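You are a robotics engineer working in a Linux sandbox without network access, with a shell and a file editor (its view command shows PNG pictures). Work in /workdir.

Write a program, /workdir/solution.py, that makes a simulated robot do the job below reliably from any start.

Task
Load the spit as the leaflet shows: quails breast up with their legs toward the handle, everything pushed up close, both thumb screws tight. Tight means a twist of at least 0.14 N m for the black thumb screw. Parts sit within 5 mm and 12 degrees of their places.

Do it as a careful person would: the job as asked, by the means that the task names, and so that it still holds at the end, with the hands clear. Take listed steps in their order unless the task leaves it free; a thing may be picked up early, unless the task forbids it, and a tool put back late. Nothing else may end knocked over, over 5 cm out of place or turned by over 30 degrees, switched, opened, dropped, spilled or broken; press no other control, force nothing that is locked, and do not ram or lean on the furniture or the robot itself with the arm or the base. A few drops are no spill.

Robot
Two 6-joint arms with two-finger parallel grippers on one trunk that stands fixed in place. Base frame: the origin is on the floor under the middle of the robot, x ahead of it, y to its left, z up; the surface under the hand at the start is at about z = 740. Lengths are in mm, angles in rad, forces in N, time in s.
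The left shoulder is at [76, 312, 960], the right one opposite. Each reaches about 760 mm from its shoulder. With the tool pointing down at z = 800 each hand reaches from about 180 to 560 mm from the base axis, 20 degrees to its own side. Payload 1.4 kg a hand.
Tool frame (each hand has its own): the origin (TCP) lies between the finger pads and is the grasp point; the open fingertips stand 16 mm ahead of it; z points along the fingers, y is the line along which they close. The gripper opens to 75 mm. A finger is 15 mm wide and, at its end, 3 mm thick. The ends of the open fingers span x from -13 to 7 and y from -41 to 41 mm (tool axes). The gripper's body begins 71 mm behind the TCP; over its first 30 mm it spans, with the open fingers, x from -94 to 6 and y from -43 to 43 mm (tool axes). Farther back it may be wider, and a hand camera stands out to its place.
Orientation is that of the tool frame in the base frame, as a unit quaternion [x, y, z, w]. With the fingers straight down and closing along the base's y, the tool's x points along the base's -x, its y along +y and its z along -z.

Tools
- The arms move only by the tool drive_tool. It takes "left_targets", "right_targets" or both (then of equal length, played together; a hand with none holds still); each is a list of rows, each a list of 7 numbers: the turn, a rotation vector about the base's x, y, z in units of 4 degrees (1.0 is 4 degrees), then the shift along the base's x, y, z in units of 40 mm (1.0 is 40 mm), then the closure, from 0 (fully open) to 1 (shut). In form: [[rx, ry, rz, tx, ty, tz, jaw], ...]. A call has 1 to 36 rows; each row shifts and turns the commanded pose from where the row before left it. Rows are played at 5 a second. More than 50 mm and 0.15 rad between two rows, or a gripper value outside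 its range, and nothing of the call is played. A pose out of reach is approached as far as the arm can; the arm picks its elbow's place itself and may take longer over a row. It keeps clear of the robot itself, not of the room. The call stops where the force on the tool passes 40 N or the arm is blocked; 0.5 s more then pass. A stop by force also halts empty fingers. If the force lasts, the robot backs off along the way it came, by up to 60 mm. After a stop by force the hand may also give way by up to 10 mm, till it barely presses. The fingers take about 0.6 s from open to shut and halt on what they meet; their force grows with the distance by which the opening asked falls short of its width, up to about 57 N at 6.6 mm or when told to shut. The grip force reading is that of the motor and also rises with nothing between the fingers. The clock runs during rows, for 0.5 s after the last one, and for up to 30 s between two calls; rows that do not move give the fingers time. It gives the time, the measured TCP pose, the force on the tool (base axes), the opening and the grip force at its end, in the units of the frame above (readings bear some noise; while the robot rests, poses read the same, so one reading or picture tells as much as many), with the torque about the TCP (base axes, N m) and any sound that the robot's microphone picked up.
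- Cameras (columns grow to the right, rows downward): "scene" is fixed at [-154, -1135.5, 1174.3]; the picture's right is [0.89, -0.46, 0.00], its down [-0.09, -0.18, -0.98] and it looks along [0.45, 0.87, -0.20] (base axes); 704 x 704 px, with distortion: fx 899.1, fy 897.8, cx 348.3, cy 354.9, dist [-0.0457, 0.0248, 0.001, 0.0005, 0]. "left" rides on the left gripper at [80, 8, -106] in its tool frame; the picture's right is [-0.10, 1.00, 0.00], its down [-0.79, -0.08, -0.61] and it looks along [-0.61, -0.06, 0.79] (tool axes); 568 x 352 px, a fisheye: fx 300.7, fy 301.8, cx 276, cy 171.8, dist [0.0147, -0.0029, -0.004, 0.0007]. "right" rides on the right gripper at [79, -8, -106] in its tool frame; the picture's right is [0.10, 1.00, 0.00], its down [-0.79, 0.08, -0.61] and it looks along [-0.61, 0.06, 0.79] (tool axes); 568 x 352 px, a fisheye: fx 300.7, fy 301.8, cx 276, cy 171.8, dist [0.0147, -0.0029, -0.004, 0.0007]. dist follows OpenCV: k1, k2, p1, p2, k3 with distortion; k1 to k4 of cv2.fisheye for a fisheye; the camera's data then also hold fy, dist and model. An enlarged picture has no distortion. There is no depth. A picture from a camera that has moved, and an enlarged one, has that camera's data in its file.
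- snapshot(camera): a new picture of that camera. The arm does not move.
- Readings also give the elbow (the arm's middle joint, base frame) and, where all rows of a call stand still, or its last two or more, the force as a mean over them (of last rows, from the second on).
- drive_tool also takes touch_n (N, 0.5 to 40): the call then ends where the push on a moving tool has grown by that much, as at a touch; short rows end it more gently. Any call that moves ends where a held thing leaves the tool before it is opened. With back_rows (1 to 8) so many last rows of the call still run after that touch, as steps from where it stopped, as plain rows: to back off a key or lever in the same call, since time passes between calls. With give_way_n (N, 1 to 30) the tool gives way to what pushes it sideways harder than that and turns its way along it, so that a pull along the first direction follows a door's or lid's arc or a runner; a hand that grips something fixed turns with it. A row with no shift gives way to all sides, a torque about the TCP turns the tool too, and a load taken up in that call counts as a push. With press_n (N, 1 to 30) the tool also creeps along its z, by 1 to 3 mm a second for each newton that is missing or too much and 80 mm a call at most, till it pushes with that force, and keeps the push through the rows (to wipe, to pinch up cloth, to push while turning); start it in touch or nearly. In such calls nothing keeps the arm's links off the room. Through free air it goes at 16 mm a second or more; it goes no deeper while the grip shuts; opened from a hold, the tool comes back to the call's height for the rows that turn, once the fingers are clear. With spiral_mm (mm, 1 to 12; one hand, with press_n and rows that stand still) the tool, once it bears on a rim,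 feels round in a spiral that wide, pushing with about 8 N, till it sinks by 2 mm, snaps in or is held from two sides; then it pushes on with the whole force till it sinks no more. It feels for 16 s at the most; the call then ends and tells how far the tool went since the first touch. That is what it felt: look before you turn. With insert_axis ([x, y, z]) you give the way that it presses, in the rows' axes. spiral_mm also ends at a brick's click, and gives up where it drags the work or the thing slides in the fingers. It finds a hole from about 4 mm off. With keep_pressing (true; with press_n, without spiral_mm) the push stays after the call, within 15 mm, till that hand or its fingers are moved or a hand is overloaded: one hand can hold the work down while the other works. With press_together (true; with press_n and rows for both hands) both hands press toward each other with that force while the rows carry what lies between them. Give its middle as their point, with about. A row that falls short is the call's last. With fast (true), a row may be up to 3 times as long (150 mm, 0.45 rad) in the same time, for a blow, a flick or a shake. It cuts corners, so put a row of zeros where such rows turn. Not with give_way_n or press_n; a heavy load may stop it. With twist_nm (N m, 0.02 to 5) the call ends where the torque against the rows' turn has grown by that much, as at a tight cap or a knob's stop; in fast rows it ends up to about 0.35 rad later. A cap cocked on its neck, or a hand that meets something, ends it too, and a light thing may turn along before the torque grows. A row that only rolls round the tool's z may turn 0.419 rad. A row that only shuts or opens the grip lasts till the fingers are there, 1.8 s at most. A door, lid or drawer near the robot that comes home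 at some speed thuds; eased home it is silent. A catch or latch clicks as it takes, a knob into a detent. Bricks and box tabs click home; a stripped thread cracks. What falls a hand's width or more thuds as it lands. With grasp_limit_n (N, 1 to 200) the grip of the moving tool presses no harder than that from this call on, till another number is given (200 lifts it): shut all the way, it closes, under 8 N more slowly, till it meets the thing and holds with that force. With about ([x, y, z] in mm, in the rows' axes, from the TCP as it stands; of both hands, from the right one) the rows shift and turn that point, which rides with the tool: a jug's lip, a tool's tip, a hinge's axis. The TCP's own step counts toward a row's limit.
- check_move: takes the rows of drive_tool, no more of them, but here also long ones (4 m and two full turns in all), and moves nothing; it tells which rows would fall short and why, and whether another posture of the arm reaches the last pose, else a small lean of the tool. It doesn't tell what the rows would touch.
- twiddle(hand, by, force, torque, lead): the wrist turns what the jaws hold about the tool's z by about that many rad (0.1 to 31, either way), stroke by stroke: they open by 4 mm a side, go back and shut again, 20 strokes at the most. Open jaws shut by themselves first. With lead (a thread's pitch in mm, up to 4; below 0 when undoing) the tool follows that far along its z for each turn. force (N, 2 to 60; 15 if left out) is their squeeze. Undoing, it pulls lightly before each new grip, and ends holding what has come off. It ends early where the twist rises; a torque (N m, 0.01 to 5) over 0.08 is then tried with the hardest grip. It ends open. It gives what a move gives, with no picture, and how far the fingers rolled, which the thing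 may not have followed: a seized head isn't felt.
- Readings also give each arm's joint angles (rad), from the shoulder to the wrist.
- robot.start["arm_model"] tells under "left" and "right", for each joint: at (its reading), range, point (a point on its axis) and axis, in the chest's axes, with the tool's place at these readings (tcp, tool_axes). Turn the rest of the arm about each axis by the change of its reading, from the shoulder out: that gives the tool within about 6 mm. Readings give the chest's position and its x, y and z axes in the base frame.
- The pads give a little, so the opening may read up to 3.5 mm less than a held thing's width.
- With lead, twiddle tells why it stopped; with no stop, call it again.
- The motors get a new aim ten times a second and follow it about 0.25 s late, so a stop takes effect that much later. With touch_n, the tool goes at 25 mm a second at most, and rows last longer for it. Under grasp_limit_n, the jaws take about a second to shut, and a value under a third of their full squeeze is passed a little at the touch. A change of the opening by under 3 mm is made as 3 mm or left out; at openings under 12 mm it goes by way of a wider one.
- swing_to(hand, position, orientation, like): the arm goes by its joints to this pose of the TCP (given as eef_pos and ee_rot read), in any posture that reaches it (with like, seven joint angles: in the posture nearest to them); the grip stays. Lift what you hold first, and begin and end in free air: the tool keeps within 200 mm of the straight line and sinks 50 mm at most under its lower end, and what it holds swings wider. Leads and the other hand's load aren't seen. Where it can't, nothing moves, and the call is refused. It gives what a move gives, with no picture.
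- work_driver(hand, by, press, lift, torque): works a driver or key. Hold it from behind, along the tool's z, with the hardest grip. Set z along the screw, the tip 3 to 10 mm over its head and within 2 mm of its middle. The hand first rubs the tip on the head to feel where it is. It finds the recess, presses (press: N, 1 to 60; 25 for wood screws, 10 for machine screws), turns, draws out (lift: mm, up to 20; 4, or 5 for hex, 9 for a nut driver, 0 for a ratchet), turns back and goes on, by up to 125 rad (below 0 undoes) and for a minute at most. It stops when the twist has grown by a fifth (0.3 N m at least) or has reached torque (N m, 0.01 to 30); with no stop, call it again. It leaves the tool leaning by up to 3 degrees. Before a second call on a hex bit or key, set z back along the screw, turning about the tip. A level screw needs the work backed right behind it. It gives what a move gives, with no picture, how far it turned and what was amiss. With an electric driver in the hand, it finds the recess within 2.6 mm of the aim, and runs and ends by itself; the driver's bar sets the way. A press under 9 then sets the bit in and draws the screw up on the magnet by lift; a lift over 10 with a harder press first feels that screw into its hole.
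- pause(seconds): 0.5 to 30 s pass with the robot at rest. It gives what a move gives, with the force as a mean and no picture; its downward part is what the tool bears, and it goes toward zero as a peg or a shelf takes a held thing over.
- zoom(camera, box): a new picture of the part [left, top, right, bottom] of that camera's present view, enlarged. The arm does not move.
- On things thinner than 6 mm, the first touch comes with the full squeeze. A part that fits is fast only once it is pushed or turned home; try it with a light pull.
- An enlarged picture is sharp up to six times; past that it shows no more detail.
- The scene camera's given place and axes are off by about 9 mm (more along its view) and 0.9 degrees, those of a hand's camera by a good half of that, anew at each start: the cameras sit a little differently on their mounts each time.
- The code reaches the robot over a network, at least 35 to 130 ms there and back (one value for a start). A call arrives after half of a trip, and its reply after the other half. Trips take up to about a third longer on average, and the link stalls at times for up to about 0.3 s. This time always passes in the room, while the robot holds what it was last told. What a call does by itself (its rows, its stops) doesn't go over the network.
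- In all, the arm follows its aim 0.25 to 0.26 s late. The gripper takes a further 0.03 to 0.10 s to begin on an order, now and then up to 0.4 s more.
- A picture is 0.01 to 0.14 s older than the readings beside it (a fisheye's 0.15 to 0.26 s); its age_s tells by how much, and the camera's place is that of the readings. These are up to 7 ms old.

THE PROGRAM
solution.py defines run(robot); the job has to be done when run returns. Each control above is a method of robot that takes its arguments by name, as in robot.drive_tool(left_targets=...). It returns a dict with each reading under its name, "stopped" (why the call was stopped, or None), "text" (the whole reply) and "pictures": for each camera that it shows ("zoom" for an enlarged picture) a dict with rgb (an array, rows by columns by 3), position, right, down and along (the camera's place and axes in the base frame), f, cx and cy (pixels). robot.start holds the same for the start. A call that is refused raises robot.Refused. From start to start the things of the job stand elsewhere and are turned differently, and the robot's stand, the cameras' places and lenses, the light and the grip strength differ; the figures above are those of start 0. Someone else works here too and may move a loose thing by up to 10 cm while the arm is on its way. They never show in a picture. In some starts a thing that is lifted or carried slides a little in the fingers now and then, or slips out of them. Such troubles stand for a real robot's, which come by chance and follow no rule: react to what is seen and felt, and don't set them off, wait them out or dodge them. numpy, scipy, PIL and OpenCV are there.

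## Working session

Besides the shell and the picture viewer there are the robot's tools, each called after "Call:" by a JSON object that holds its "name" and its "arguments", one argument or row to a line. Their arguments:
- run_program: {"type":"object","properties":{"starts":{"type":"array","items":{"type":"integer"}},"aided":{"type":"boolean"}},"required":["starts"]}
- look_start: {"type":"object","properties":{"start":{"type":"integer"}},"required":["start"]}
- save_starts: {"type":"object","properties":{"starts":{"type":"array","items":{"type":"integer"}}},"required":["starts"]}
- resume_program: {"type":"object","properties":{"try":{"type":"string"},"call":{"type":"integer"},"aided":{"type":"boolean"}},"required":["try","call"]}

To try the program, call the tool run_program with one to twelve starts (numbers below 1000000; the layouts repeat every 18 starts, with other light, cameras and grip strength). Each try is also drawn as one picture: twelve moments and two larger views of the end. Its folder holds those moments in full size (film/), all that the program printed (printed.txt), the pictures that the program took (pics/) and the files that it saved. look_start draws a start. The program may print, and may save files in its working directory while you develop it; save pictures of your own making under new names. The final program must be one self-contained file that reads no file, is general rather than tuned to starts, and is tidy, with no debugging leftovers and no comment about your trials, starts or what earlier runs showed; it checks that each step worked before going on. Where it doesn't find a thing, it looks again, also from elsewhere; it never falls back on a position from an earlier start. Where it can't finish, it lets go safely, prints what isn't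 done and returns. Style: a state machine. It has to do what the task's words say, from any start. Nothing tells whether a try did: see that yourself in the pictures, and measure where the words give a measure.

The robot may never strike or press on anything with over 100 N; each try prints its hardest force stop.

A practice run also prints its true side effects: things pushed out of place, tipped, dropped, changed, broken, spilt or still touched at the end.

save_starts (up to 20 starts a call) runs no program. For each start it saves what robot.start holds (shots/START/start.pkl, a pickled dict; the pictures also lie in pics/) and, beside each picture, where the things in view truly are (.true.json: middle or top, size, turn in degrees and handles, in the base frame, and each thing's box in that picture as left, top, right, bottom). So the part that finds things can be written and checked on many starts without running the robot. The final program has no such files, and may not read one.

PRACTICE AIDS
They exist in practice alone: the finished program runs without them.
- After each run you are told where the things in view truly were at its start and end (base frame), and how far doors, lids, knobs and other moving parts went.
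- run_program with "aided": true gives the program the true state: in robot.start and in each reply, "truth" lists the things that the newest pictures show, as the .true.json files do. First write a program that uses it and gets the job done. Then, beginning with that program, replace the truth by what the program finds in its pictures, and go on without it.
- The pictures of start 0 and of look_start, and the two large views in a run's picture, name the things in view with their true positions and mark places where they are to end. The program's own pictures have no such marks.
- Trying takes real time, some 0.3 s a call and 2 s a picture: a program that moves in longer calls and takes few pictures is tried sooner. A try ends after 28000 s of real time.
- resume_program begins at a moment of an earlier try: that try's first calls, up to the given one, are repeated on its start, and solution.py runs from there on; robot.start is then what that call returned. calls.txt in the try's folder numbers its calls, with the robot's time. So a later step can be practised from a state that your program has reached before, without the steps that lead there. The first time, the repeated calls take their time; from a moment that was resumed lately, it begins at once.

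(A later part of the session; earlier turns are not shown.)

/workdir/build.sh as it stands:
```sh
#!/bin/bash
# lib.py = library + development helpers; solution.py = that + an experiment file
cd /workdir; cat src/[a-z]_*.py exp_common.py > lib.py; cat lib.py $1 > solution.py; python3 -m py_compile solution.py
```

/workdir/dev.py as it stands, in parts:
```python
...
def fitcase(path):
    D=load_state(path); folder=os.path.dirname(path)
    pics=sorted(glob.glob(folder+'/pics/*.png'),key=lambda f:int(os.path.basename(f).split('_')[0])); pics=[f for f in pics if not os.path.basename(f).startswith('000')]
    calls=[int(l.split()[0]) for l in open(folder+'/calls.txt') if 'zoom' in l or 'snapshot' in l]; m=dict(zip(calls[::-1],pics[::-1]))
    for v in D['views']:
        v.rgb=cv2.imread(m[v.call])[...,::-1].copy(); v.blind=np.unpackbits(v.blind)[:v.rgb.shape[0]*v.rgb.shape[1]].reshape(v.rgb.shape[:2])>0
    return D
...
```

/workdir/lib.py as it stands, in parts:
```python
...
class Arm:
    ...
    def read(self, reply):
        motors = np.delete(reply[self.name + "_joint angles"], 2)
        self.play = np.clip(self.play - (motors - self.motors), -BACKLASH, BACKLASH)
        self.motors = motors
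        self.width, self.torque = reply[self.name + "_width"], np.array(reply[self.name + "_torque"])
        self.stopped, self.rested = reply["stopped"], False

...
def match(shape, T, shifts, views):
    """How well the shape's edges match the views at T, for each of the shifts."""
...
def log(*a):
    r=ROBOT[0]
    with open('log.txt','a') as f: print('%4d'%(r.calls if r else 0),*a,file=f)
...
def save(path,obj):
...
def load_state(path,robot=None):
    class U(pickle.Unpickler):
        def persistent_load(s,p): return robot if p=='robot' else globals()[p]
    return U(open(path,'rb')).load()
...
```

```bash
cd /workdir && grep -v "identify\|fit_at_spot\|take_stock" runs/045_start17/log.txt | awk '$1>=869' | cut -c1-170 | head -60; echo ======; grep -v "identify\|fit_at_spot\|take_stock" runs/045_start11/log.txt | grep -v "^ *[0-9]* *rod_error\|CHECK" | tail -150 | cut -c1-160
```

```text
 869   rod_error [0.0 0.0 0.0]
 869   rod_error [0.5 0.0 0.1]
 869   measure_on_rod quail 0.65 [589.6 -100.6 819.1] y-89.4 r[0.2 0.0 0.2] d[0.6 0.0 0.0] TRUE [590, -102, 824] y-90 t0
 869   on rod quail [293.1 0.0 -1.5] x[57.3 0.2 -0.0] z[0.0 -0.2 57.3] roll 0 TRUE [590, -102, 824] y-90 t0
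 870 CHECK change_hands (11s) call 870 t 1541.6
 870 STATE change_hands quail
 870   best_reach right [4.9 -1.5 6.4] x[-54.7 -8.9 14.4] z[-16.9 28.6 -46.7] from 293 to 195 goal 195 0.2s
 878   took right quail 56.6 [4.9 -1.5 6.4] x[-54.7 -8.9 14.4] z[-16.9 28.6 -46.7]
 880   check_hold quail 0.50 [589.7 -100.5 818.4] y-88.7 r[0.1 0.2 0.7] d[-0.1 0.1 -0.7] TRUE [591, -101, 824] y-91 t0
 880   rod_error [-0.2 -0.0 -0.1]
 880   sight [293.0 -0.2 -1.2] x[57.3 1.0 -0.2] z[0.2 -0.2 57.3] roll 0
 881 CHECK advance (15s) call 881 t 1556.1
 881 STATE advance quail
 883   slide right 48.3/49.0 r[0.1 0.1 -0.1] d[0.4 0.0 0.3] 56.2
 886   check_hold quail 0.43 [589.7 -51.1 818.9] y-90.2 r[0.2 -0.4 -0.4] d[-1.5 0.1 -0.1] TRUE [592, -54, 824] y-92 t0
 886   check_hold quail 0.45 [589.6 -51.2 818.9] y-90.4 r[17.2 -0.5 -0.5] d[-1.3 0.1 -1.3] TRUE [592, -54, 824] y-92 t0
 886   rod_error [-0.6 -0.0 -0.4]
 886   sight [243.6 0.9 -1.2] x[57.3 -0.6 0.4] z[-0.4 -0.2 57.3] roll 0
 889   let_go quail [240.5 0.4 -1.5] x[57.3 0.2 -0.4] z[0.4 -0.3 57.3]
 890     before TRUE [592, -51, 824] y-92 t0 rod [587.9 192.5 820.9] [589.3 -48.0 820.7]
 895     after TRUE [592, -51, 824] y-92 t0
 896 CHECK inspect (28s) call 896 t 1571.9
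 896 STATE inspect quail
 902   rod_error [-0.2 -0.0 -0.1]
 902   rod_error [-0.4 -0.0 -0.3]
 902   measure_on_rod quail 0.58 [591.5 -50.1 818.7] y-91.9 r[0.1 0.0 -2.2] d[2.0 2.1 -0.4] TRUE [592, -51, 824] y-92 t0
 902   measure_on_rod double fork 0.62 [588.7 42.7 820.6] y-91.7 r[-0.9 -0.0 -2.0] d[2.7 -0.1 -0.2] TRUE [590, 43, 819] y-91 t0
 902   on rod double fork [149.8 -0.1 -0.2] x[57.3 -2.0 0.0] z[0.0 0.9 57.3] roll -1 TRUE [590, 43, 819] y-91 t0
 902   on rod quail [242.6 2.1 -1.9] x[57.3 -2.2 -0.0] z[0.0 -0.1 57.3] roll 0 TRUE [592, -51, 824] y-92 t0
 903 CHECK change_hands (9s) call 903 t 1579.1
 903 STATE change_hands quail
 903   best_reach right [4.0 -1.9 6.3] x[57.3 -0.0 0.0] z[0.0 36.9 -43.8] from 243 to 195 goal 195 0.1s
 911   took right quail 56.6 [4.0 -1.9 6.3] x[57.3 0.0 0.0] z[0.0 36.9 -43.8]
 913   check_hold quail 0.41 [591.7 -51.4 818.4] y-93.6 r[0.1 -0.5 -1.8] d[1.3 0.2 -0.3] TRUE [592, -51, 824] y-93 t1
 913   check_hold quail 0.54 [593.3 -51.2 813.9] y-92.4 r[25.3 -0.8 -0.3] d[1.1 3.0 -5.0] TRUE [592, -51, 824] y-93 t1
 913   rod_error [-1.4 -0.0 -1.1]
 913   sight [243.7 1.9 -1.2] x[57.2 -2.7 0.3] z[-0.7 -8.2 56.7] roll 8
 914 CHECK advance (26s) call 914 t 1598.4
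 914 STATE advance quail
 917   check_hold quail 0.36 [592.0 -48.3 822.1] y-94.8 r[-0.1 3.0 -4.7] d[-2.5 3.3 2.4] TRUE [591, -52, 825] y-91 t8
 917   check_hold quail 0.35 [593.5 -56.7 814.8] y-99.6 r[34.2 5.8 -10.4] d[6.0 5.3 -4.2] TRUE [591, -52, 825] y-91 t8
 917   rod_error [-1.7 -0.0 -1.0]
 917   sight [240.9 6.5 -1.2] x[57.0 -5.1 -3.1] z[3.0 -1.0 57.2] roll 1
 921   settle miss 2.7 r[0.3 -0.8 0.1] d[2.3 -1.5 1.7] spike
 926   slide right 21.6/22.0 r[0.0 -0.2 -0.1] d[0.8 -0.2 1.9] 56.2
 932   slide right 20.3/27.6 r[-0.8 0.3 0.1] d[-1.6 -0.5 1.1] 55.4
 936   settle miss 2.3 r[-0.8 0.4 -0.0] d[-1.8 0.2 0.2] leave_on_rod
 936   let_go quail [201.0 -2.3 -2.3] x[57.3 -0.0 0.8] z[-0.8 0.4 57.3]
 937     before TRUE [583, -15, 825] y-87 t4 rod [587.9 192.5 820.9] [589.1 -8.5 820.7]
 942     after TRUE [582, -15, 825] y-88 t1
 943 CHECK inspect (74s) call 943 t 1632.8
 943 SPENT 2768 228.193865142 {'pause': array([214.0, 306.5, 38242.5]), 'snapshot': array([87.0, 137.8, 0.0]), 'drive_tool': array([529.0, 1724.3, 87236.5]), 'zoom': arra
======
 574   check_hold quail 0.47 [530.0 -213.7 816.3] y-89.4 r[-0.1 -0.2 0.8] d[0.0 -0.5 -0.6] TRUE [538, -209, 823] y-90 t0
 574   check_hold quail 0.47 [530.0 -213.7 816.3] y-89.4 r[0.2 22.7 0.8] d[-0.4 -0.5 -2.3] TRUE [538, -209, 823] y-90 t0
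 574   sight [499.0 -2.3 -2.3] x[57.3 1.1 0.4] z[-0.4 0.6 57.3] roll -1
 580   slide right 29.2/28.0 r[-0.0 -0.0 0.4] d[0.5 0.0 1.4] 53.7
 583   slide right 56.0/56.0 r[0.1 -0.6 0.3] d[1.0 -0.0 1.6] 53.7
 583 STATE advance quail
 587   slide right 30.2/16.0 r[1.6 0.2 1.0] d[-2.6 -1.3 2.1] 53.7
 590   check_hold quail 0.56 [531.7 -101.0 815.9] y-90.4 r[-0.3 -0.7 -0.7] d[1.8 0.6 -0.3] TRUE [537, -94, 824] y-90 t0
 590   sight [386.3 -3.8 -1.2] x[57.3 0.2 -0.8] z[0.8 0.6 57.3] roll -1
 592   let_go quail [387.5 0.5 -0.7] x[57.3 -0.0 -0.1] z[0.1 0.1 57.3]
 593     before TRUE [541, -95, 824] y-90 t0 rod [537.3 285.3 816.9] [533.4 -102.2 818.2]
 598     after TRUE [541, -95, 824] y-90 t0
 599 STATE inspect quail
 605   measure_on_rod quail 0.60 [534.3 -101.3 816.6] y-90.0 r[0.2 0.5 0.5] d[-0.7 0.8 -0.1] TRUE [541, -95, 824] y-90 t0
 605   on rod quail [386.6 0.8 -1.6] x[57.3 0.5 -0.5] z[0.5 -0.2 57.3] roll 0 TRUE [541, -95, 824] y-90 t0
 606 STATE change_hands quail
 606   best_reach right [-2.3 -0.5 6.4] x[47.3 6.4 -31.7] z[-32.4 9.4 -46.3] from 387 to 195 goal 195 0.9s
 614   took right quail 52.4 [-2.3 -0.5 6.4] x[47.3 6.4 -31.7] z[-32.4 9.4 -46.3]
 616   check_hold quail 0.52 [534.0 -99.2 817.1] y-94.3 r[-3.4 0.3 -4.3] d[-2.1 -0.3 0.4] TRUE [541, -95, 824] y-96 t1
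 616   sight [384.5 0.6 -1.2] x[57.2 -3.8 -0.8] z[1.0 3.1 57.2] roll -3
 617 STATE advance quail
 620   slide right 139.5/140.5 r[-0.2 0.1 -0.2] d[0.4 -0.0 -0.7] 52.4
 623   check_hold quail 0.55 [535.3 40.3 816.3] y-92.7 r[-0.4 0.5 -1.9] d[0.2 -0.1 -0.6] TRUE [541, 44, 825] y-94 t3
 623   sight [244.9 0.2 -1.2] x[57.3 -2.2 -0.4] z[0.4 0.5 57.3] roll -1
 633   slide right 21.7/22.0 r[0.1 -0.9 -0.4] d[4.6 -0.4 0.3] 52.4
 638   slide right 12.9/27.7 r[-0.8 -1.3 -0.4] d[5.2 -0.5 0.4] 52.4
 643   settle miss 5.0 r[-0.0 -0.4 -0.6] d[4.8 -3.2 0.4] leave_on_rod
 643   let_go quail [211.4 4.7 -1.7] x[57.3 -0.6 0.0] z[-0.0 -0.4 57.3]
 644     before TRUE [547, 76, 825] y-92 t4 rod [537.3 285.3 816.9] [535.2 73.9 817.6]
 649     after TRUE [549, 73, 824] y-92 t3
 650 STATE inspect quail
 657   measure_on_rod quail 0.41 [542.8 69.0 816.4] y-88.2 r[-17.2 -1.0 2.2] d[5.2 7.7 0.3] TRUE [550, 72, 824] y-90 t7
 657   measure_on_rod double fork 0.67 [535.7 140.8 817.3] y-97.2 r[1.6 0.1 -6.7] d[-3.1 -0.1 -0.1] TRUE [540, 143, 819] y-97 t0
 657   on rod double fork [144.5 -0.1 -0.1] x[56.9 -6.7 -0.2] z[0.0 -1.6 57.3] roll 2 TRUE [540, 143, 819] y-97 t0
 657   on rod quail [216.2 7.7 -1.2] x[57.2 2.3 0.6] z[-1.3 16.9 54.7] roll -17 TRUE [550, 72, 824] y-90 t7
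 658 STATE change_hands quail
 658   best_reach left [-4.0 -1.0 6.8] x[-57.3 0.0 0.0] z[0.0 19.6 -53.8] from 216 to 195 goal 195 0.1s
 663   took left quail 55.4 [-4.0 -1.0 6.8] x[-57.3 0.0 0.0] z[0.0 19.6 -53.8]
 665   check_hold quail 0.43 [539.9 63.8 816.4] y-90.0 r[0.4 -0.6 -2.0] d[5.1 -2.9 -1.0] TRUE [548, 71, 824] y-93 t6
 665   check_hold quail 0.54 [540.2 66.3 819.4] y-90.4 r[17.0 0.7 -1.7] d[2.7 -4.0 -0.3] TRUE [548, 71, 824] y-93 t6
 665   sight [218.9 4.3 -1.2] x[57.3 0.1 0.3] z[-0.3 17.1 54.7] roll -17
 666 STATE advance quail
 669   check_hold quail 0.46 [543.0 64.3 817.4] y-95.7 r[0.2 3.3 -4.5] d[1.9 3.2 3.1] TRUE [548, 71, 824] y-93 t6
 669   check_hold quail 0.56 [539.8 66.4 818.7] y-90.3 r[16.9 -1.1 -0.7] d[-0.4 -1.1 1.3] TRUE [548, 71, 824] y-93 t6
 669   sight [218.8 4.3 -1.2] x[57.3 0.3 -0.1] z[-0.0 17.5 54.6] roll -18
 673   settle miss 2.8 r[-0.1 -0.4 0.1] d[2.6 -1.3 0.4] leave_on_rod
 673   let_go quail [220.1 2.4 -0.8] x[57.3 0.1 0.1] z[-0.1 17.1 54.7]
 674     before TRUE [546, 70, 824] y-94 t6 rod [537.3 285.3 816.9] [535.1 65.2 817.6]
 679     after TRUE [547, 70, 824] y-95 t5
 680 STATE inspect quail
 686   measure_on_rod quail 0.30 [539.4 66.4 816.1] y-91.6 r[-22.8 0.0 -1.1] d[-1.0 4.2 0.0] TRUE [547, 70, 824] y-95 t5
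 686   measure_on_rod double fork 0.69 [535.9 139.5 817.4] y-96.8 r[1.1 0.1 -6.2] d[1.3 0.1 0.0] TRUE [540, 143, 819] y-97 t0
 686   on rod double fork [145.8 0.1 0.0] x[57.0 -6.2 -0.2] z[0.1 -1.1 57.3] roll 1 TRUE [540, 143, 819] y-97 t0
 686   on rod quail [218.8 4.2 -1.5] x[57.3 -1.0 0.2] z[0.2 22.2 52.8] roll -23 TRUE [547, 70, 824] y-95 t5
 687 STATE change_hands quail
 687   best_reach left [-4.0 -1.0 6.8] x[-57.3 0.0 0.0] z[0.0 19.6 -53.8] from 219 to 195 goal 195 0.1s
 694   took left quail 55.1 [-4.0 -1.0 6.8] x[-57.3 0.0 0.0] z[0.0 19.6 -53.8]
 696   check_hold quail 0.39 [536.8 65.1 815.1] y-97.4 r[-0.4 4.5 -4.3] d[1.4 -1.9 -2.0] TRUE [547, 70, 824] y-95 t4
 696   check_hold quail 0.47 [542.4 61.2 816.2] y-95.9 r[34.8 1.1 -4.8] d[5.2 3.3 1.1] TRUE [547, 70, 824] y-95 t4
 696   sight [224.1 5.8 -1.2] x[57.0 -5.3 -0.8] z[1.3 5.0 57.1] roll -5
 697 STATE advance quail
 702   slide left 10.9/31.1 r[-1.1 -1.9 -0.2] d[6.5 -0.7 1.9] 54.1
 707   settle miss 5.0 r[-0.1 -1.0 0.2] d[4.6 -1.2 0.7] leave_on_rod
 707   let_go quail [216.2 4.4 0.7] x[57.3 0.2 0.1] z[-0.1 -1.0 57.3]
 708     before TRUE [547, 77, 827] y-92 t7 rod [537.3 285.3 816.9] [535.1 69.1 817.6]
 713     after TRUE [550, 76, 824] y-90 t1
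 714 STATE inspect quail
 720   measure_on_rod quail 0.31 [543.4 72.1 816.0] y-96.1 r[-24.4 0.9 -5.5] d[-3.4 8.3 -0.1] TRUE [550, 76, 824] y-90 t1
 720   measure_on_rod double fork 0.64 [535.8 139.5 817.4] y-96.7 r[0.3 -0.2 -6.1] d[0.0 -0.0 -0.0] TRUE [540, 142, 819] y-97 t1
 720   on rod double fork [145.8 -0.0 -0.0] x[57.0 -6.1 0.2] z[-0.2 -0.3 57.3] roll 0 TRUE [540, 142, 819] y-97 t1
 720   on rod quail [213.1 8.3 -1.6] x[57.0 -5.5 0.3] z[2.0 23.5 52.2] roll -24 TRUE [550, 76, 824] y-90 t1
 721 STATE change_hands quail
 721   best_reach left [-4.0 -1.0 6.8] x[-57.3 0.0 0.0] z[0.0 19.6 -53.8] from 213 to 195 goal 195 0.1s
 725   settle miss 3.7 r[-0.4 -0.5 -0.3] d[3.1 -0.6 1.6] take
 727   took left quail 55.4 [-4.0 -1.0 6.8] x[-57.3 0.0 0.0] z[0.0 19.6 -53.8]
 729   check_hold quail 0.37 [538.7 77.3 813.9] y-102.0 r[-0.4 4.8 -4.4] d[-4.7 -3.9 -4.1] TRUE [549, 76, 824] y-91 t0
 729   check_hold quail 0.46 [541.5 68.9 818.3] y-90.5 r[25.5 -6.4 2.3] d[3.3 -2.5 0.1] TRUE [549, 76, 824] y-91 t0
 729   sight [216.4 5.4 -1.2] x[57.2 0.1 2.9] z[-2.8 15.8 55.0] roll -16
 730 STATE advance quail
 733   check_hold quail 0.37 [541.2 68.9 814.9] y-89.1 r[-0.0 -0.3 0.7] d[1.2 0.1 0.4] TRUE [549, 76, 824] y-91 t1
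 733   check_hold quail 0.47 [543.1 69.8 814.4] y-90.2 r[25.8 0.3 -0.2] d[0.3 2.5 -0.7] TRUE [549, 76, 824] y-91 t1
 733   sight [215.4 6.0 -1.2] x[57.2 0.4 2.8] z[-2.8 6.9 56.8] roll -7
 737   settle miss 3.3 r[-0.7 -0.8 -0.1] d[2.6 -1.3 1.0] leave_on_rod
 737   let_go quail [216.8 2.4 -0.1] x[57.3 -0.1 0.7] z[-0.7 -0.8 57.3]
 738     before TRUE [545, 75, 825] y-95 t6 rod [537.3 285.3 816.9] [535.1 68.5 817.6]
 743     after TRUE [548, 74, 824] y-93 t0
 744 STATE inspect quail
 750   measure_on_rod quail 0.33 [540.2 68.5 815.9] y-92.3 r[-20.4 -0.1 -1.8] d[-0.3 5.0 -0.3] TRUE [548, 74, 824] y-93 t0
 750   measure_on_rod double fork 0.67 [535.9 139.3 817.4] y-97.2 r[0.7 0.2 -6.6] d[0.2 0.1 -0.0] TRUE [540, 143, 819] y-97 t0
 750   on rod double fork [146.0 0.1 -0.0] x[56.9 -6.6 -0.2] z[0.2 -0.7 57.3] roll 1 TRUE [540, 143, 819] y-97 t0
 750   on rod quail [216.8 5.0 -1.8] x[57.3 -1.7 0.4] z[0.2 20.0 53.7] roll -20 TRUE [548, 74, 824] y-93 t0
 751 STATE change_hands quail
 751   best_reach left [-4.0 -1.0 6.8] x[-57.3 0.0 0.0] z[0.0 19.6 -53.8] from 217 to 195 goal 195 0.1s
 755   settle miss 3.5 r[-0.1 -0.5 0.0] d[3.2 -2.1 -1.2] take
 759   settle miss 2.1 r[-0.3 0.0 -0.1] d[0.9 -0.3 1.8] take
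 760   took left quail 55.8 [-4.0 -1.0 6.8] x[-57.3 0.0 0.0] z[0.0 19.6 -53.8]
 762   check_hold quail 0.39 [540.0 64.3 816.5] y-91.1 r[0.0 0.2 1.4] d[4.2 -0.2 0.5] TRUE [548, 71, 824] y-92 t6
 762   check_hold quail 0.55 [542.6 65.8 817.8] y-92.4 r[26.5 0.4 -0.2] d[2.6 2.4 1.9] TRUE [548, 71, 824] y-92 t6
 762   sight [219.4 6.2 -1.2] x[57.3 -1.8 0.4] z[-0.0 11.0 56.2] roll -11
 763 STATE advance quail
 768   slide left 7.7/26.4 r[-1.3 -1.0 -0.2] d[5.3 -0.3 1.2] 54.7
 773   settle miss 5.0 r[-0.4 -0.8 0.2] d[4.6 -0.8 1.5] leave_on_rod
 773   let_go quail [214.1 4.3 1.0] x[57.3 0.2 0.4] z[-0.4 -0.8 57.3]
 774     before TRUE [546, 77, 826] y-93 t6 rod [537.3 285.3 816.9] [535.2 71.2 817.6]
 779     after TRUE [550, 75, 824] y-90 t3
 780 STATE inspect quail
 786   measure_on_rod quail 0.33 [542.0 69.9 816.0] y-90.0 r[-18.9 0.1 0.6] d[1.1 6.8 -0.2] TRUE [550, 75, 824] y-90 t3
 786   measure_on_rod double fork 0.62 [535.8 139.3 817.4] y-96.6 r[0.2 -0.2 -6.0] d[0.0 -0.0 -0.0] TRUE [540, 142, 820] y-97 t1
 786   on rod double fork [146.0 -0.0 -0.0] x[57.0 -6.0 0.1] z[-0.2 -0.2 57.3] roll 0 TRUE [540, 142, 820] y-97 t1
 786   on rod quail [215.3 6.8 -1.7] x[57.3 0.5 -0.1] z[-0.0 18.5 54.2] roll -19 TRUE [550, 75, 824] y-90 t3
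 787 STATE change_hands quail
 787   best_reach left [-4.0 -1.0 6.8] x[-57.3 0.0 0.0] z[0.0 19.6 -53.8] from 215 to 195 goal 195 0.1s
 791   settle miss 2.9 r[0.2 0.0 -0.5] d[-1.1 1.1 -4.0] take
 795   settle miss 2.5 r[-0.6 0.0 0.0] d[1.5 -1.8 0.0] take
 796   took left quail 56.1 [-4.0 -1.0 6.8] x[-57.3 0.0 0.0] z[0.0 19.6 -53.8]
 798   check_hold quail 0.45 [541.1 65.6 816.2] y-89.9 r[0.2 -0.3 0.0] d[4.4 -0.9 -0.0] TRUE [548, 75, 824] y-91 t4
 798   check_hold quail 0.56 [544.5 66.3 814.6] y-91.4 r[34.6 0.6 -1.2] d[3.6 3.7 -0.5] TRUE [548, 75, 824] y-91 t4
 798   sight [218.9 7.9 -1.2] x[57.3 -0.8 -0.3] z[0.3 1.4 57.3] roll -1
 799 STATE advance quail
 804   slide left 4.2/25.9 r[-1.1 -1.2 -0.1] d[6.3 -1.2 2.3] 54.7
 809   settle miss 6.2 r[-0.4 -1.1 0.2] d[5.7 -1.2 1.5] leave_on_rod
 809   let_go quail [217.5 5.6 1.2] x[57.3 0.2 0.4] z[-0.4 -1.1 57.3]
 810     before TRUE [546, 77, 825] y-94 t1 rod [537.3 285.3 816.9] [535.1 67.8 817.6]
 815     after TRUE [549, 76, 824] y-92 t0
 816 STATE inspect quail
 822   measure_on_rod quail 0.30 [541.2 70.9 815.8] y-91.6 r[-21.0 0.1 -1.0] d[-3.3 6.0 -0.3] TRUE [549, 76, 824] y-92 t0
 822   measure_on_rod double fork 0.66 [535.9 139.1 817.4] y-96.7 r[-0.3 -0.4 -6.1] d[0.1 0.1 0.0] TRUE [540, 142, 820] y-97 t2
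 822   on rod double fork [146.2 0.1 0.0] x[57.0 -6.1 0.4] z[-0.3 0.3 57.3] roll -0 TRUE [540, 142, 820] y-97 t2
 822   on rod quail [214.3 6.0 -1.8] x[57.3 -1.0 0.1] z[0.3 20.6 53.5] roll -21 TRUE [549, 76, 824] y-92 t0
 823 STATE change_hands quail
 823   best_reach left [-4.0 -1.0 6.8] x[-57.3 0.0 0.0] z[0.0 19.6 -53.8] from 214 to 195 goal 195 0.1s
 829   settle miss 4.2 r[0.2 0.7 -0.1] d[-2.5 2.4 -2.0] take
 830   took left quail 54.4 [-4.0 -1.0 6.8] x[-57.3 0.0 0.0] z[0.0 19.6 -53.8]
 832   check_hold quail 0.29 [534.4 74.5 813.4] y-97.2 r[-0.0 3.8 -4.6] d[-3.4 -5.5 -4.6] TRUE [545, 74, 824] y-97 t0
 832   check_hold quail 0.51 [539.6 65.8 815.6] y-96.6 r[34.7 1.0 -5.4] d[5.1 -1.4 -1.3] TRUE [545, 74, 824] y-97 t0
 832   sight [219.5 4.4 -1.2] x[57.0 -6.0 -0.6] z[1.0 3.4 57.2] roll -3
 833 STATE advance quail
 839   slide left 9.0/26.5 r[-1.2 -1.9 0.1] d[8.4 -0.8 2.6] 53.7
 844   settle miss 6.3 r[-0.1 -1.5 0.2] d[5.7 -1.8 1.2] leave_on_rod
 844   let_go quail [214.5 5.5 1.6] x[57.3 0.2 0.1] z[-0.1 -1.5 57.3]
 845     before TRUE [547, 79, 827] y-93 t7 rod [537.3 285.3 816.9] [535.2 70.8 817.6]
 850     after TRUE [550, 79, 824] y-90 t0
 851 STATE inspect quail
 857   measure_on_rod quail 0.35 [544.2 74.1 816.0] y-94.7 r[-25.4 1.1 -4.0] d[-3.3 9.0 -0.1] TRUE [550, 79, 824] y-90 t0
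 857   measure_on_rod double fork 0.60 [535.8 139.2 817.4] y-95.9 r[-1.8 -0.5 -5.3] d[-0.1 -0.0 0.0] TRUE [540, 142, 820] y-98 t4
 857   on rod double fork [146.1 -0.0 0.0] x[57.0 -5.3 0.6] z[-0.4 1.8 57.3] roll -2 TRUE [540, 142, 820] y-98 t4
 857   on rod quail [211.1 9.0 -1.6] x[57.2 -4.1 -0.2] z[2.0 24.6 51.7] roll -25 TRUE [550, 79, 824] y-90 t0
 858 STATE change_hands quail
 858 STATE give_up quail
 860 SPENT 2521 120.960989895 {'pause': array([158.0, 237.9, 38745.5]), 'snapshot': array([56.0, 83.5, 0.0]), 'drive_tool': array([562.0, 1810.7, 50355.0]), 'zo
```

View /workdir/runs/045_start4/film/11_1618s.png

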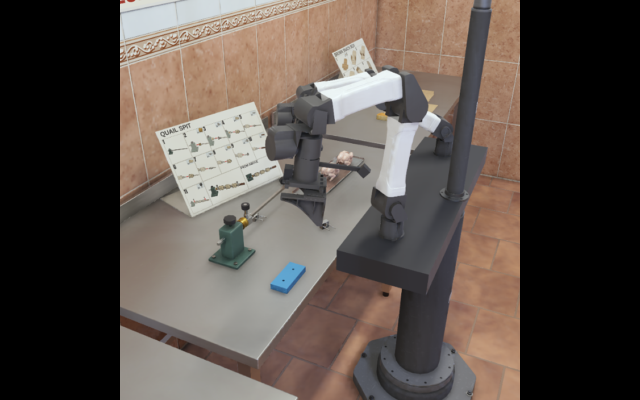

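```bash
cd /workdir && cat mj.py mp.py dev.py; ls runs/045_start17/pics | grep "^f09\|^f08[89]" | head -30; ls runs/045_start17/pics | tail -5
```

```text
import cv2,sys,glob,numpy as np
ims=[]
for a in sys.argv[1:]:
    run,*calls=a.split(':')
    for c in calls:
        for f in sorted(glob.glob(f'/workdir/runs/{run}/f{int(c):04d}_*.jpg')):
            im=cv2.imread(f)
            for k in range(im.shape[1]//400):
                t=im[:,400*k:400*k+400].copy(); cv2.putText(t,f'{run[-3:]} {c}',(5,20),0,.6,(0,255,255),2); ims.append(t)
n=4; ims+=[ims[0]*0]*(-len(ims)%n)
cv2.imwrite('/workdir/v/a.png',np.vstack([np.hstack(ims[i:i+n]) for i in range(0,len(ims),n)]))
import cv2,sys,glob,os,numpy as np
def raw(run):
    folder='/workdir/runs/'+run
    pics=sorted(glob.glob(folder+'/pics/*.png'),key=lambda f:int(os.path.basename(f).split('_')[0])); pics=[f for f in pics if not os.path.basename(f).startswith('000')]
    calls=[int(l.split()[0]) for l in open(folder+'/calls.txt') if 'zoom' in l or 'snapshot' in l]; return dict(zip(calls[::-1],pics[::-1]))
if __name__=='__main__':
    ims=[]; S=int(os.environ.get('S',450))
    for a in sys.argv[1:]:
        run,*calls=a.split(':'); m=raw(run)
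        for c in calls:
            c=max(k for k in m if k<=int(c)); im=cv2.imread(m[c]); h,w=im.shape[:2]
            if w>1.2*h: im=im[:,(w-h)//2:(w+h)//2]
            t=cv2.resize(im,(S,S),interpolation=cv2.INTER_AREA); cv2.putText(t,f'{run[-3:]} {c}',(5,20),0,.6,(0,255,255),2); ims.append(t)
    n=min(len(ims),int(os.environ.get('N',4))); ims+=[ims[0]*0]*(-len(ims)%n)
    cv2.imwrite('/workdir/v/a.png',np.vstack([np.hstack(ims[i:i+n]) for i in range(0,len(ims),n)]))
import os; os.environ.setdefault('OMP_NUM_THREADS','1')
from lib import *
import pickle,mont,sys,time
np.set_printoptions(precision=1,suppress=True,linewidth=220)
def V(d):
    v=View.__new__(View); v.__dict__.update(d); v._slopes={}; v.maps={}; return v
def tri(eyes,rays):
    A=np.eye(3)-rays[:,:,None]*rays[:,None,:]
    p=np.linalg.solve(A.sum(0),(A@eyes[...,None]).sum(0))[:,0]
    return p,norm((A@(p-eyes)[...,None])[...,0])
def load(run): return pickle.load(open(f'/workdir/runs/{run}/out.pkl','rb'))
def ip(u): return tuple(int(round(x)) for x in u)
class Fake: pass
def arms_of(D):
    rb=Fake(); rb.start=D['start']; arms=[Arm(rb,'left',1),Arm(rb,'right',-1)]
    for a in arms: a.calibration=D['cal'][a.name]
    return arms
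def draw(v,items,scale=1):
    im=cv2.resize(v.rgb[...,::-1],None,fx=scale,fy=scale,interpolation=cv2.INTER_CUBIC)
    for shape,T in items:
        p,u,n=edges_in_view(shape,T,v)
        for a in u: cv2.circle(im,ip((a+.5)*scale*8-4),8,(0,0,255),-1,cv2.LINE_AA,3)
    return im
def flat(p,yaw): return pose(turn([0,0,yaw]),p)
def yawof(T): return np.degrees(np.arctan2(T[1,0],T[0,0]))
def fit_each(shape,T,vs,spread):
    """fit per view shifts by moving each camera sideways"""
    out=[]
    for v in vs:
        Ti,f=fit(shape,T,[v],[1e-3]*3+[6,6,6],spans=(6,6,4,2.5,1.5,1,.8),view_slack=.01)
        d=Ti[:3,3]-T[:3,3]; ray=unit(T[:3,3]-v.eye); out.append(((d-ray*(d@ray)),d@ray,f))
    return out
def edge_score(shape,T,vs):
    tot=0;n=0
    for v in vs:
        Ti,_=fit(shape,T,[v],[.01]*3+[2,2,2],spans=(1.5,.8,.6),view_slack=.01)
        p,u,nn=edges_in_view(shape,Ti,v); s=v.scale(T[:3,3]); o,c=edge_offsets(v,u,nn,1.0*s)
        tot+=(c*np.exp(-(o/s/.35)**2)).sum(); n+=len(o)
    return tot/n
def tune(make,p,sets,step=.5,rounds=2):
    p=dict(p); sc=lambda p:np.mean([edge_score(make(**p),T,vs) for T,vs in sets]); best=sc(p)
    for r in range(rounds):
        for k in p:
            for s in (step,-step):
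                while True:
                    q=dict(p); q[k]+=s; v=sc(q)
                    if v<=best: break
                    p,best=q,v
        print(round(best,3),p,flush=True); step/=2
    return p

import glob
def fitcase(path):
    D=load_state(path); folder=os.path.dirname(path)
    pics=sorted(glob.glob(folder+'/pics/*.png'),key=lambda f:int(os.path.basename(f).split('_')[0])); pics=[f for f in pics if not os.path.basename(f).startswith('000')]
    calls=[int(l.split()[0]) for l in open(folder+'/calls.txt') if 'zoom' in l or 'snapshot' in l]; m=dict(zip(calls[::-1],pics[::-1]))
    for v in D['views']:
        v.rgb=cv2.imread(m[v.call])[...,::-1].copy(); v.blind=np.unpackbits(v.blind)[:v.rgb.shape[0]*v.rgb.shape[1]].reshape(v.rgb.shape[:2])>0
    return D
def job_at(t):
    f=min(glob.glob('/workdir/state/*.pkl')+glob.glob('/workdir/old/state043/*.pkl'),key=lambda f:abs(float(os.path.basename(f).split('_')[0])-t)); return load_state(f)[1][0]
def jobs(run):
    out={}
    for l in open(f'/workdir/runs/{run}/log.txt'):
        if ' CHECK ' in l:
            w=l.split(); c=int(w[w.index('call')+1]); t=float(w[-1])
            for f in glob.glob('/workdir/state/%.1f_*.pkl'%t):
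                k,(j,s)=load_state(f)
                if k==c: out[c]=(j,s)
    return out
975_zoom.png
979_zoom.json
979_zoom.png
999_right.json
999_right.png
```

```bash
cd /workdir && timeout 60 python3 mj.py 045_start17:913:917:886:700:902:693:641 045_start11:623:657:665
```

```text
(no output)
```

View /workdir/v/a.png

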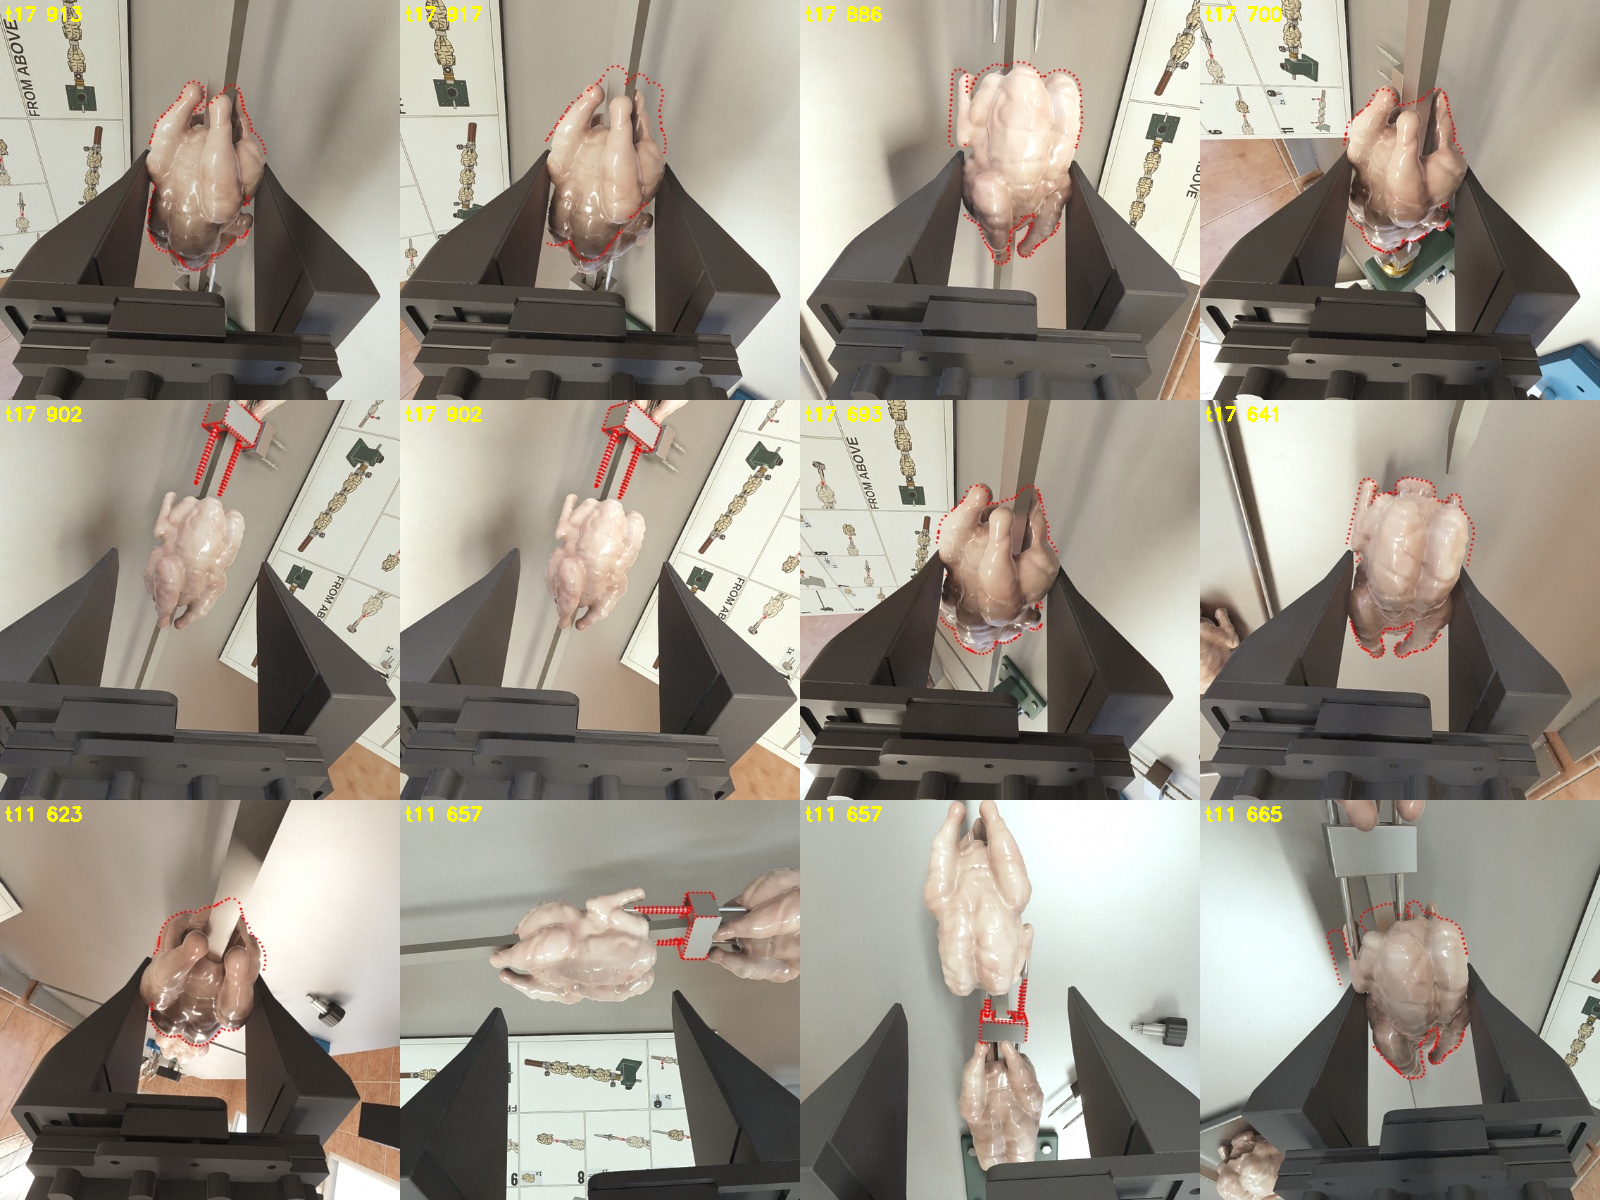

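```bash
cd /workdir && for r in runs/*; do n=$(ls $r/f*_qu.pkl 2>/dev/null | wc -l); [ $n -gt 0 ] && echo -n "$r:$n:$(ls $r/f*check_hold_qu.pkl 2>/dev/null | wc -l) "; done; echo; du -sh runs; df -h . | tail -1; ls q*.py; head -50 q7.py
```

```text
runs/042_start7:11:0 runs/043_start7:11:6 runs/044_start6:5:3 runs/044_start7:40:5 runs/044_start8:31:8 runs/045_start1:19:1 runs/045_start11:33:18 runs/045_start17:22:13 runs/045_start7:18:5 
3.5G	runs
/dev/vda        252G  6.3G   75G   8% /
q1.py
q2.py
q3.py
q4.py
q5.py
q6.py
q7.py
from dev import *
def make(pz,px0,px1,py,k0,k1,kr,kx,bx,by,bz,z0):
    return Shape([lathe([(-14,13),(0,13)]),block((bx,-by,pz),(-14,by,bz)),block((px0,-py,z0),(px1,py,pz)),upright(lathe([(k0,kr),(k1,kr)],9))+[kx,0,0],block((-125,-4,-4),(bx,4,4))],spacing=4)
p=dict(bx=-74,by=21,bz=21,pz=-72,px0=-92,px1=3,py=49,k0=35,k1=48,kr=18,kx=-44,z0=-80)
sets=[];ts=[]
def tray(L,Wd,h,r,f): return Shape([block((-L+f,-Wd+f,0),(L-f,Wd-f,2))]+[block((-L,y*(Wd-r/2)-r/2,2),(L,y*(Wd-r/2)+r/2,h)) for y in(-1,1)]+[block((x*(L-r/2)-r/2,-Wd,2),(x*(L-r/2)+r/2,Wd,h)) for x in(-1,1)],spacing=10)
for s in (1,3,5,6,11,16):
    D=load_state(f'surveys/{s}.pkl'); M=Map([x[3] for x in D['shots']]); T,f=find_furniture(M,'stand'); sets.append([T@pose(None,[3,0,0]),M.views_at(T[:3,3],8)])
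    H,_=find_furniture(M,'holder'); T,f=find_furniture(M,'tray'); T[2,3]=H[2,3]-9; ts.append([T,M.views_at(T[:3,3],8),H])
for it in range(2):
    for e in sets: e[0],f=fit(make(**p),e[0],e[1],[.02,.02,.03,8,8,8]); print('%.2f'%f,end=' ')
    p=tune(make,p,sets,1.5,2)
print([round(a[0][2,3]-b[2][2,3]+9,1) for a,b in zip(sets,ts)])
q=dict(L=200,Wd=57.5,h=14,r=3,f=0)
for it in range(2):
    for e in ts: e[0],f=fit(tray(**q),e[0],e[1],[.01,.01,.03,8,8,2]); print('%.2f %.1f'%(f,e[0][2,3]-e[2][2,3]+9),end=' ')
    q=tune(tray,q,[e[:2] for e in ts],1.5,2)
def crop(v,T,sh,r):
    u=v.project(T[:3,3]).astype(int); im=np.pad(draw(v,[(sh,T)],3),((400,400),(400,400),(0,0))); return im[u[1]*3+400-200:u[1]*3+600,u[0]*3+400-r:u[0]*3+400+r]
cv2.imwrite('v/a.png',np.vstack([np.hstack([crop(e[1][1],e[0],make(**p),200) for e in sets[:4]]),np.hstack([crop(e[1][1],e[0],tray(**q),400) for e in ts[:2]])]))
```

```bash
cd /workdir && cat > qb.py <<'EOF'
from dev import *
import re
COLLAR_X={0:540,1:490,2:590,3:540,4:490,5:540,6:490,7:540,8:540,9:540,10:540,11:540,12:640,13:590,14:590,15:490,16:540,17:590}
COLLAR_Y={0:340,1:240,2:290,3:240,4:390,5:240,6:290,7:340,8:340,9:140,10:240,11:290,12:340,13:340,14:240,15:340,16:290,17:190}
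def rod_of(run):
    for f in [run]+[r for r in sorted(os.listdir('runs'))[::-1] if r.split('_')[-1]==run.split('_')[-1] and r<run]:
        try: L=open(f'runs/{f}/log.txt').read().splitlines()
        except: continue
        for l in L:
            if ' CHECK ' in l:
                w=l.split(); c=int(w[w.index('call')+1]); t=float(w[-1])
                for g in glob.glob('/workdir/state/%.1f_*.pkl'%t)+glob.glob('/workdir/old/state043/%.1f_*.pkl'%t):
                    try: k,(j,s)=load_state(g)
                    except Exception as e: continue
                    if k==c and j.rod is not None and not j.views: return j.rod.T,j.length
if __name__=='__main__':
    cases=[]
    for run in sorted(os.listdir('runs')):
        fs=sorted(glob.glob(f'runs/{run}/f*_qu.pkl'))
        if not fs: continue
        rod=rod_of(run); print(run,len(fs),rod is not None)
        for f in fs:
            if 'fit_at_spot' in f: continue
            try: D=fitcase(f)
            except Exception as e: print(f,repr(e)); continue
            m=re.match(r'TRUE \[(.*)\] y(-?\d+) t(-?\d+)',D['truth'])
            if not m: continue
            for v in D['views']: v.rgb=cv2.imencode('.png',v.rgb)[1]; v.blind=(np.packbits(v.blind),v.blind.shape)
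            D.update(file=f,run=run,start=int(run.split('start')[1])%18,rod=rod,centre=np.array(eval(m[1]),float),yaw=float(m[2]),tilt=float(m[3]),who=os.path.basename(f)[6:-7]); cases.append(D)
    save('surveys/quails.pkl',cases); print(len(cases),collections.Counter(c['who'] for c in cases))
EOF
./build.sh exp10.py; timeout 400 python3 qb.py; ls -la surveys/quails.pkl
```

```text
042_start7 11 True
043_start7 11 True
044_start6 5 True
044_start7 40 True
044_start8 31 True
045_start1 19 True
045_start11 33 True
045_start17 22 True
045_start7 18 True
132 Counter({'check_hold': 59, 'observe': 28, 'measure_on_rod': 27, 'take': 18})
-rw-r--r-- 1 agent agent 131373629 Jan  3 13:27 surveys/quails.pkl
```

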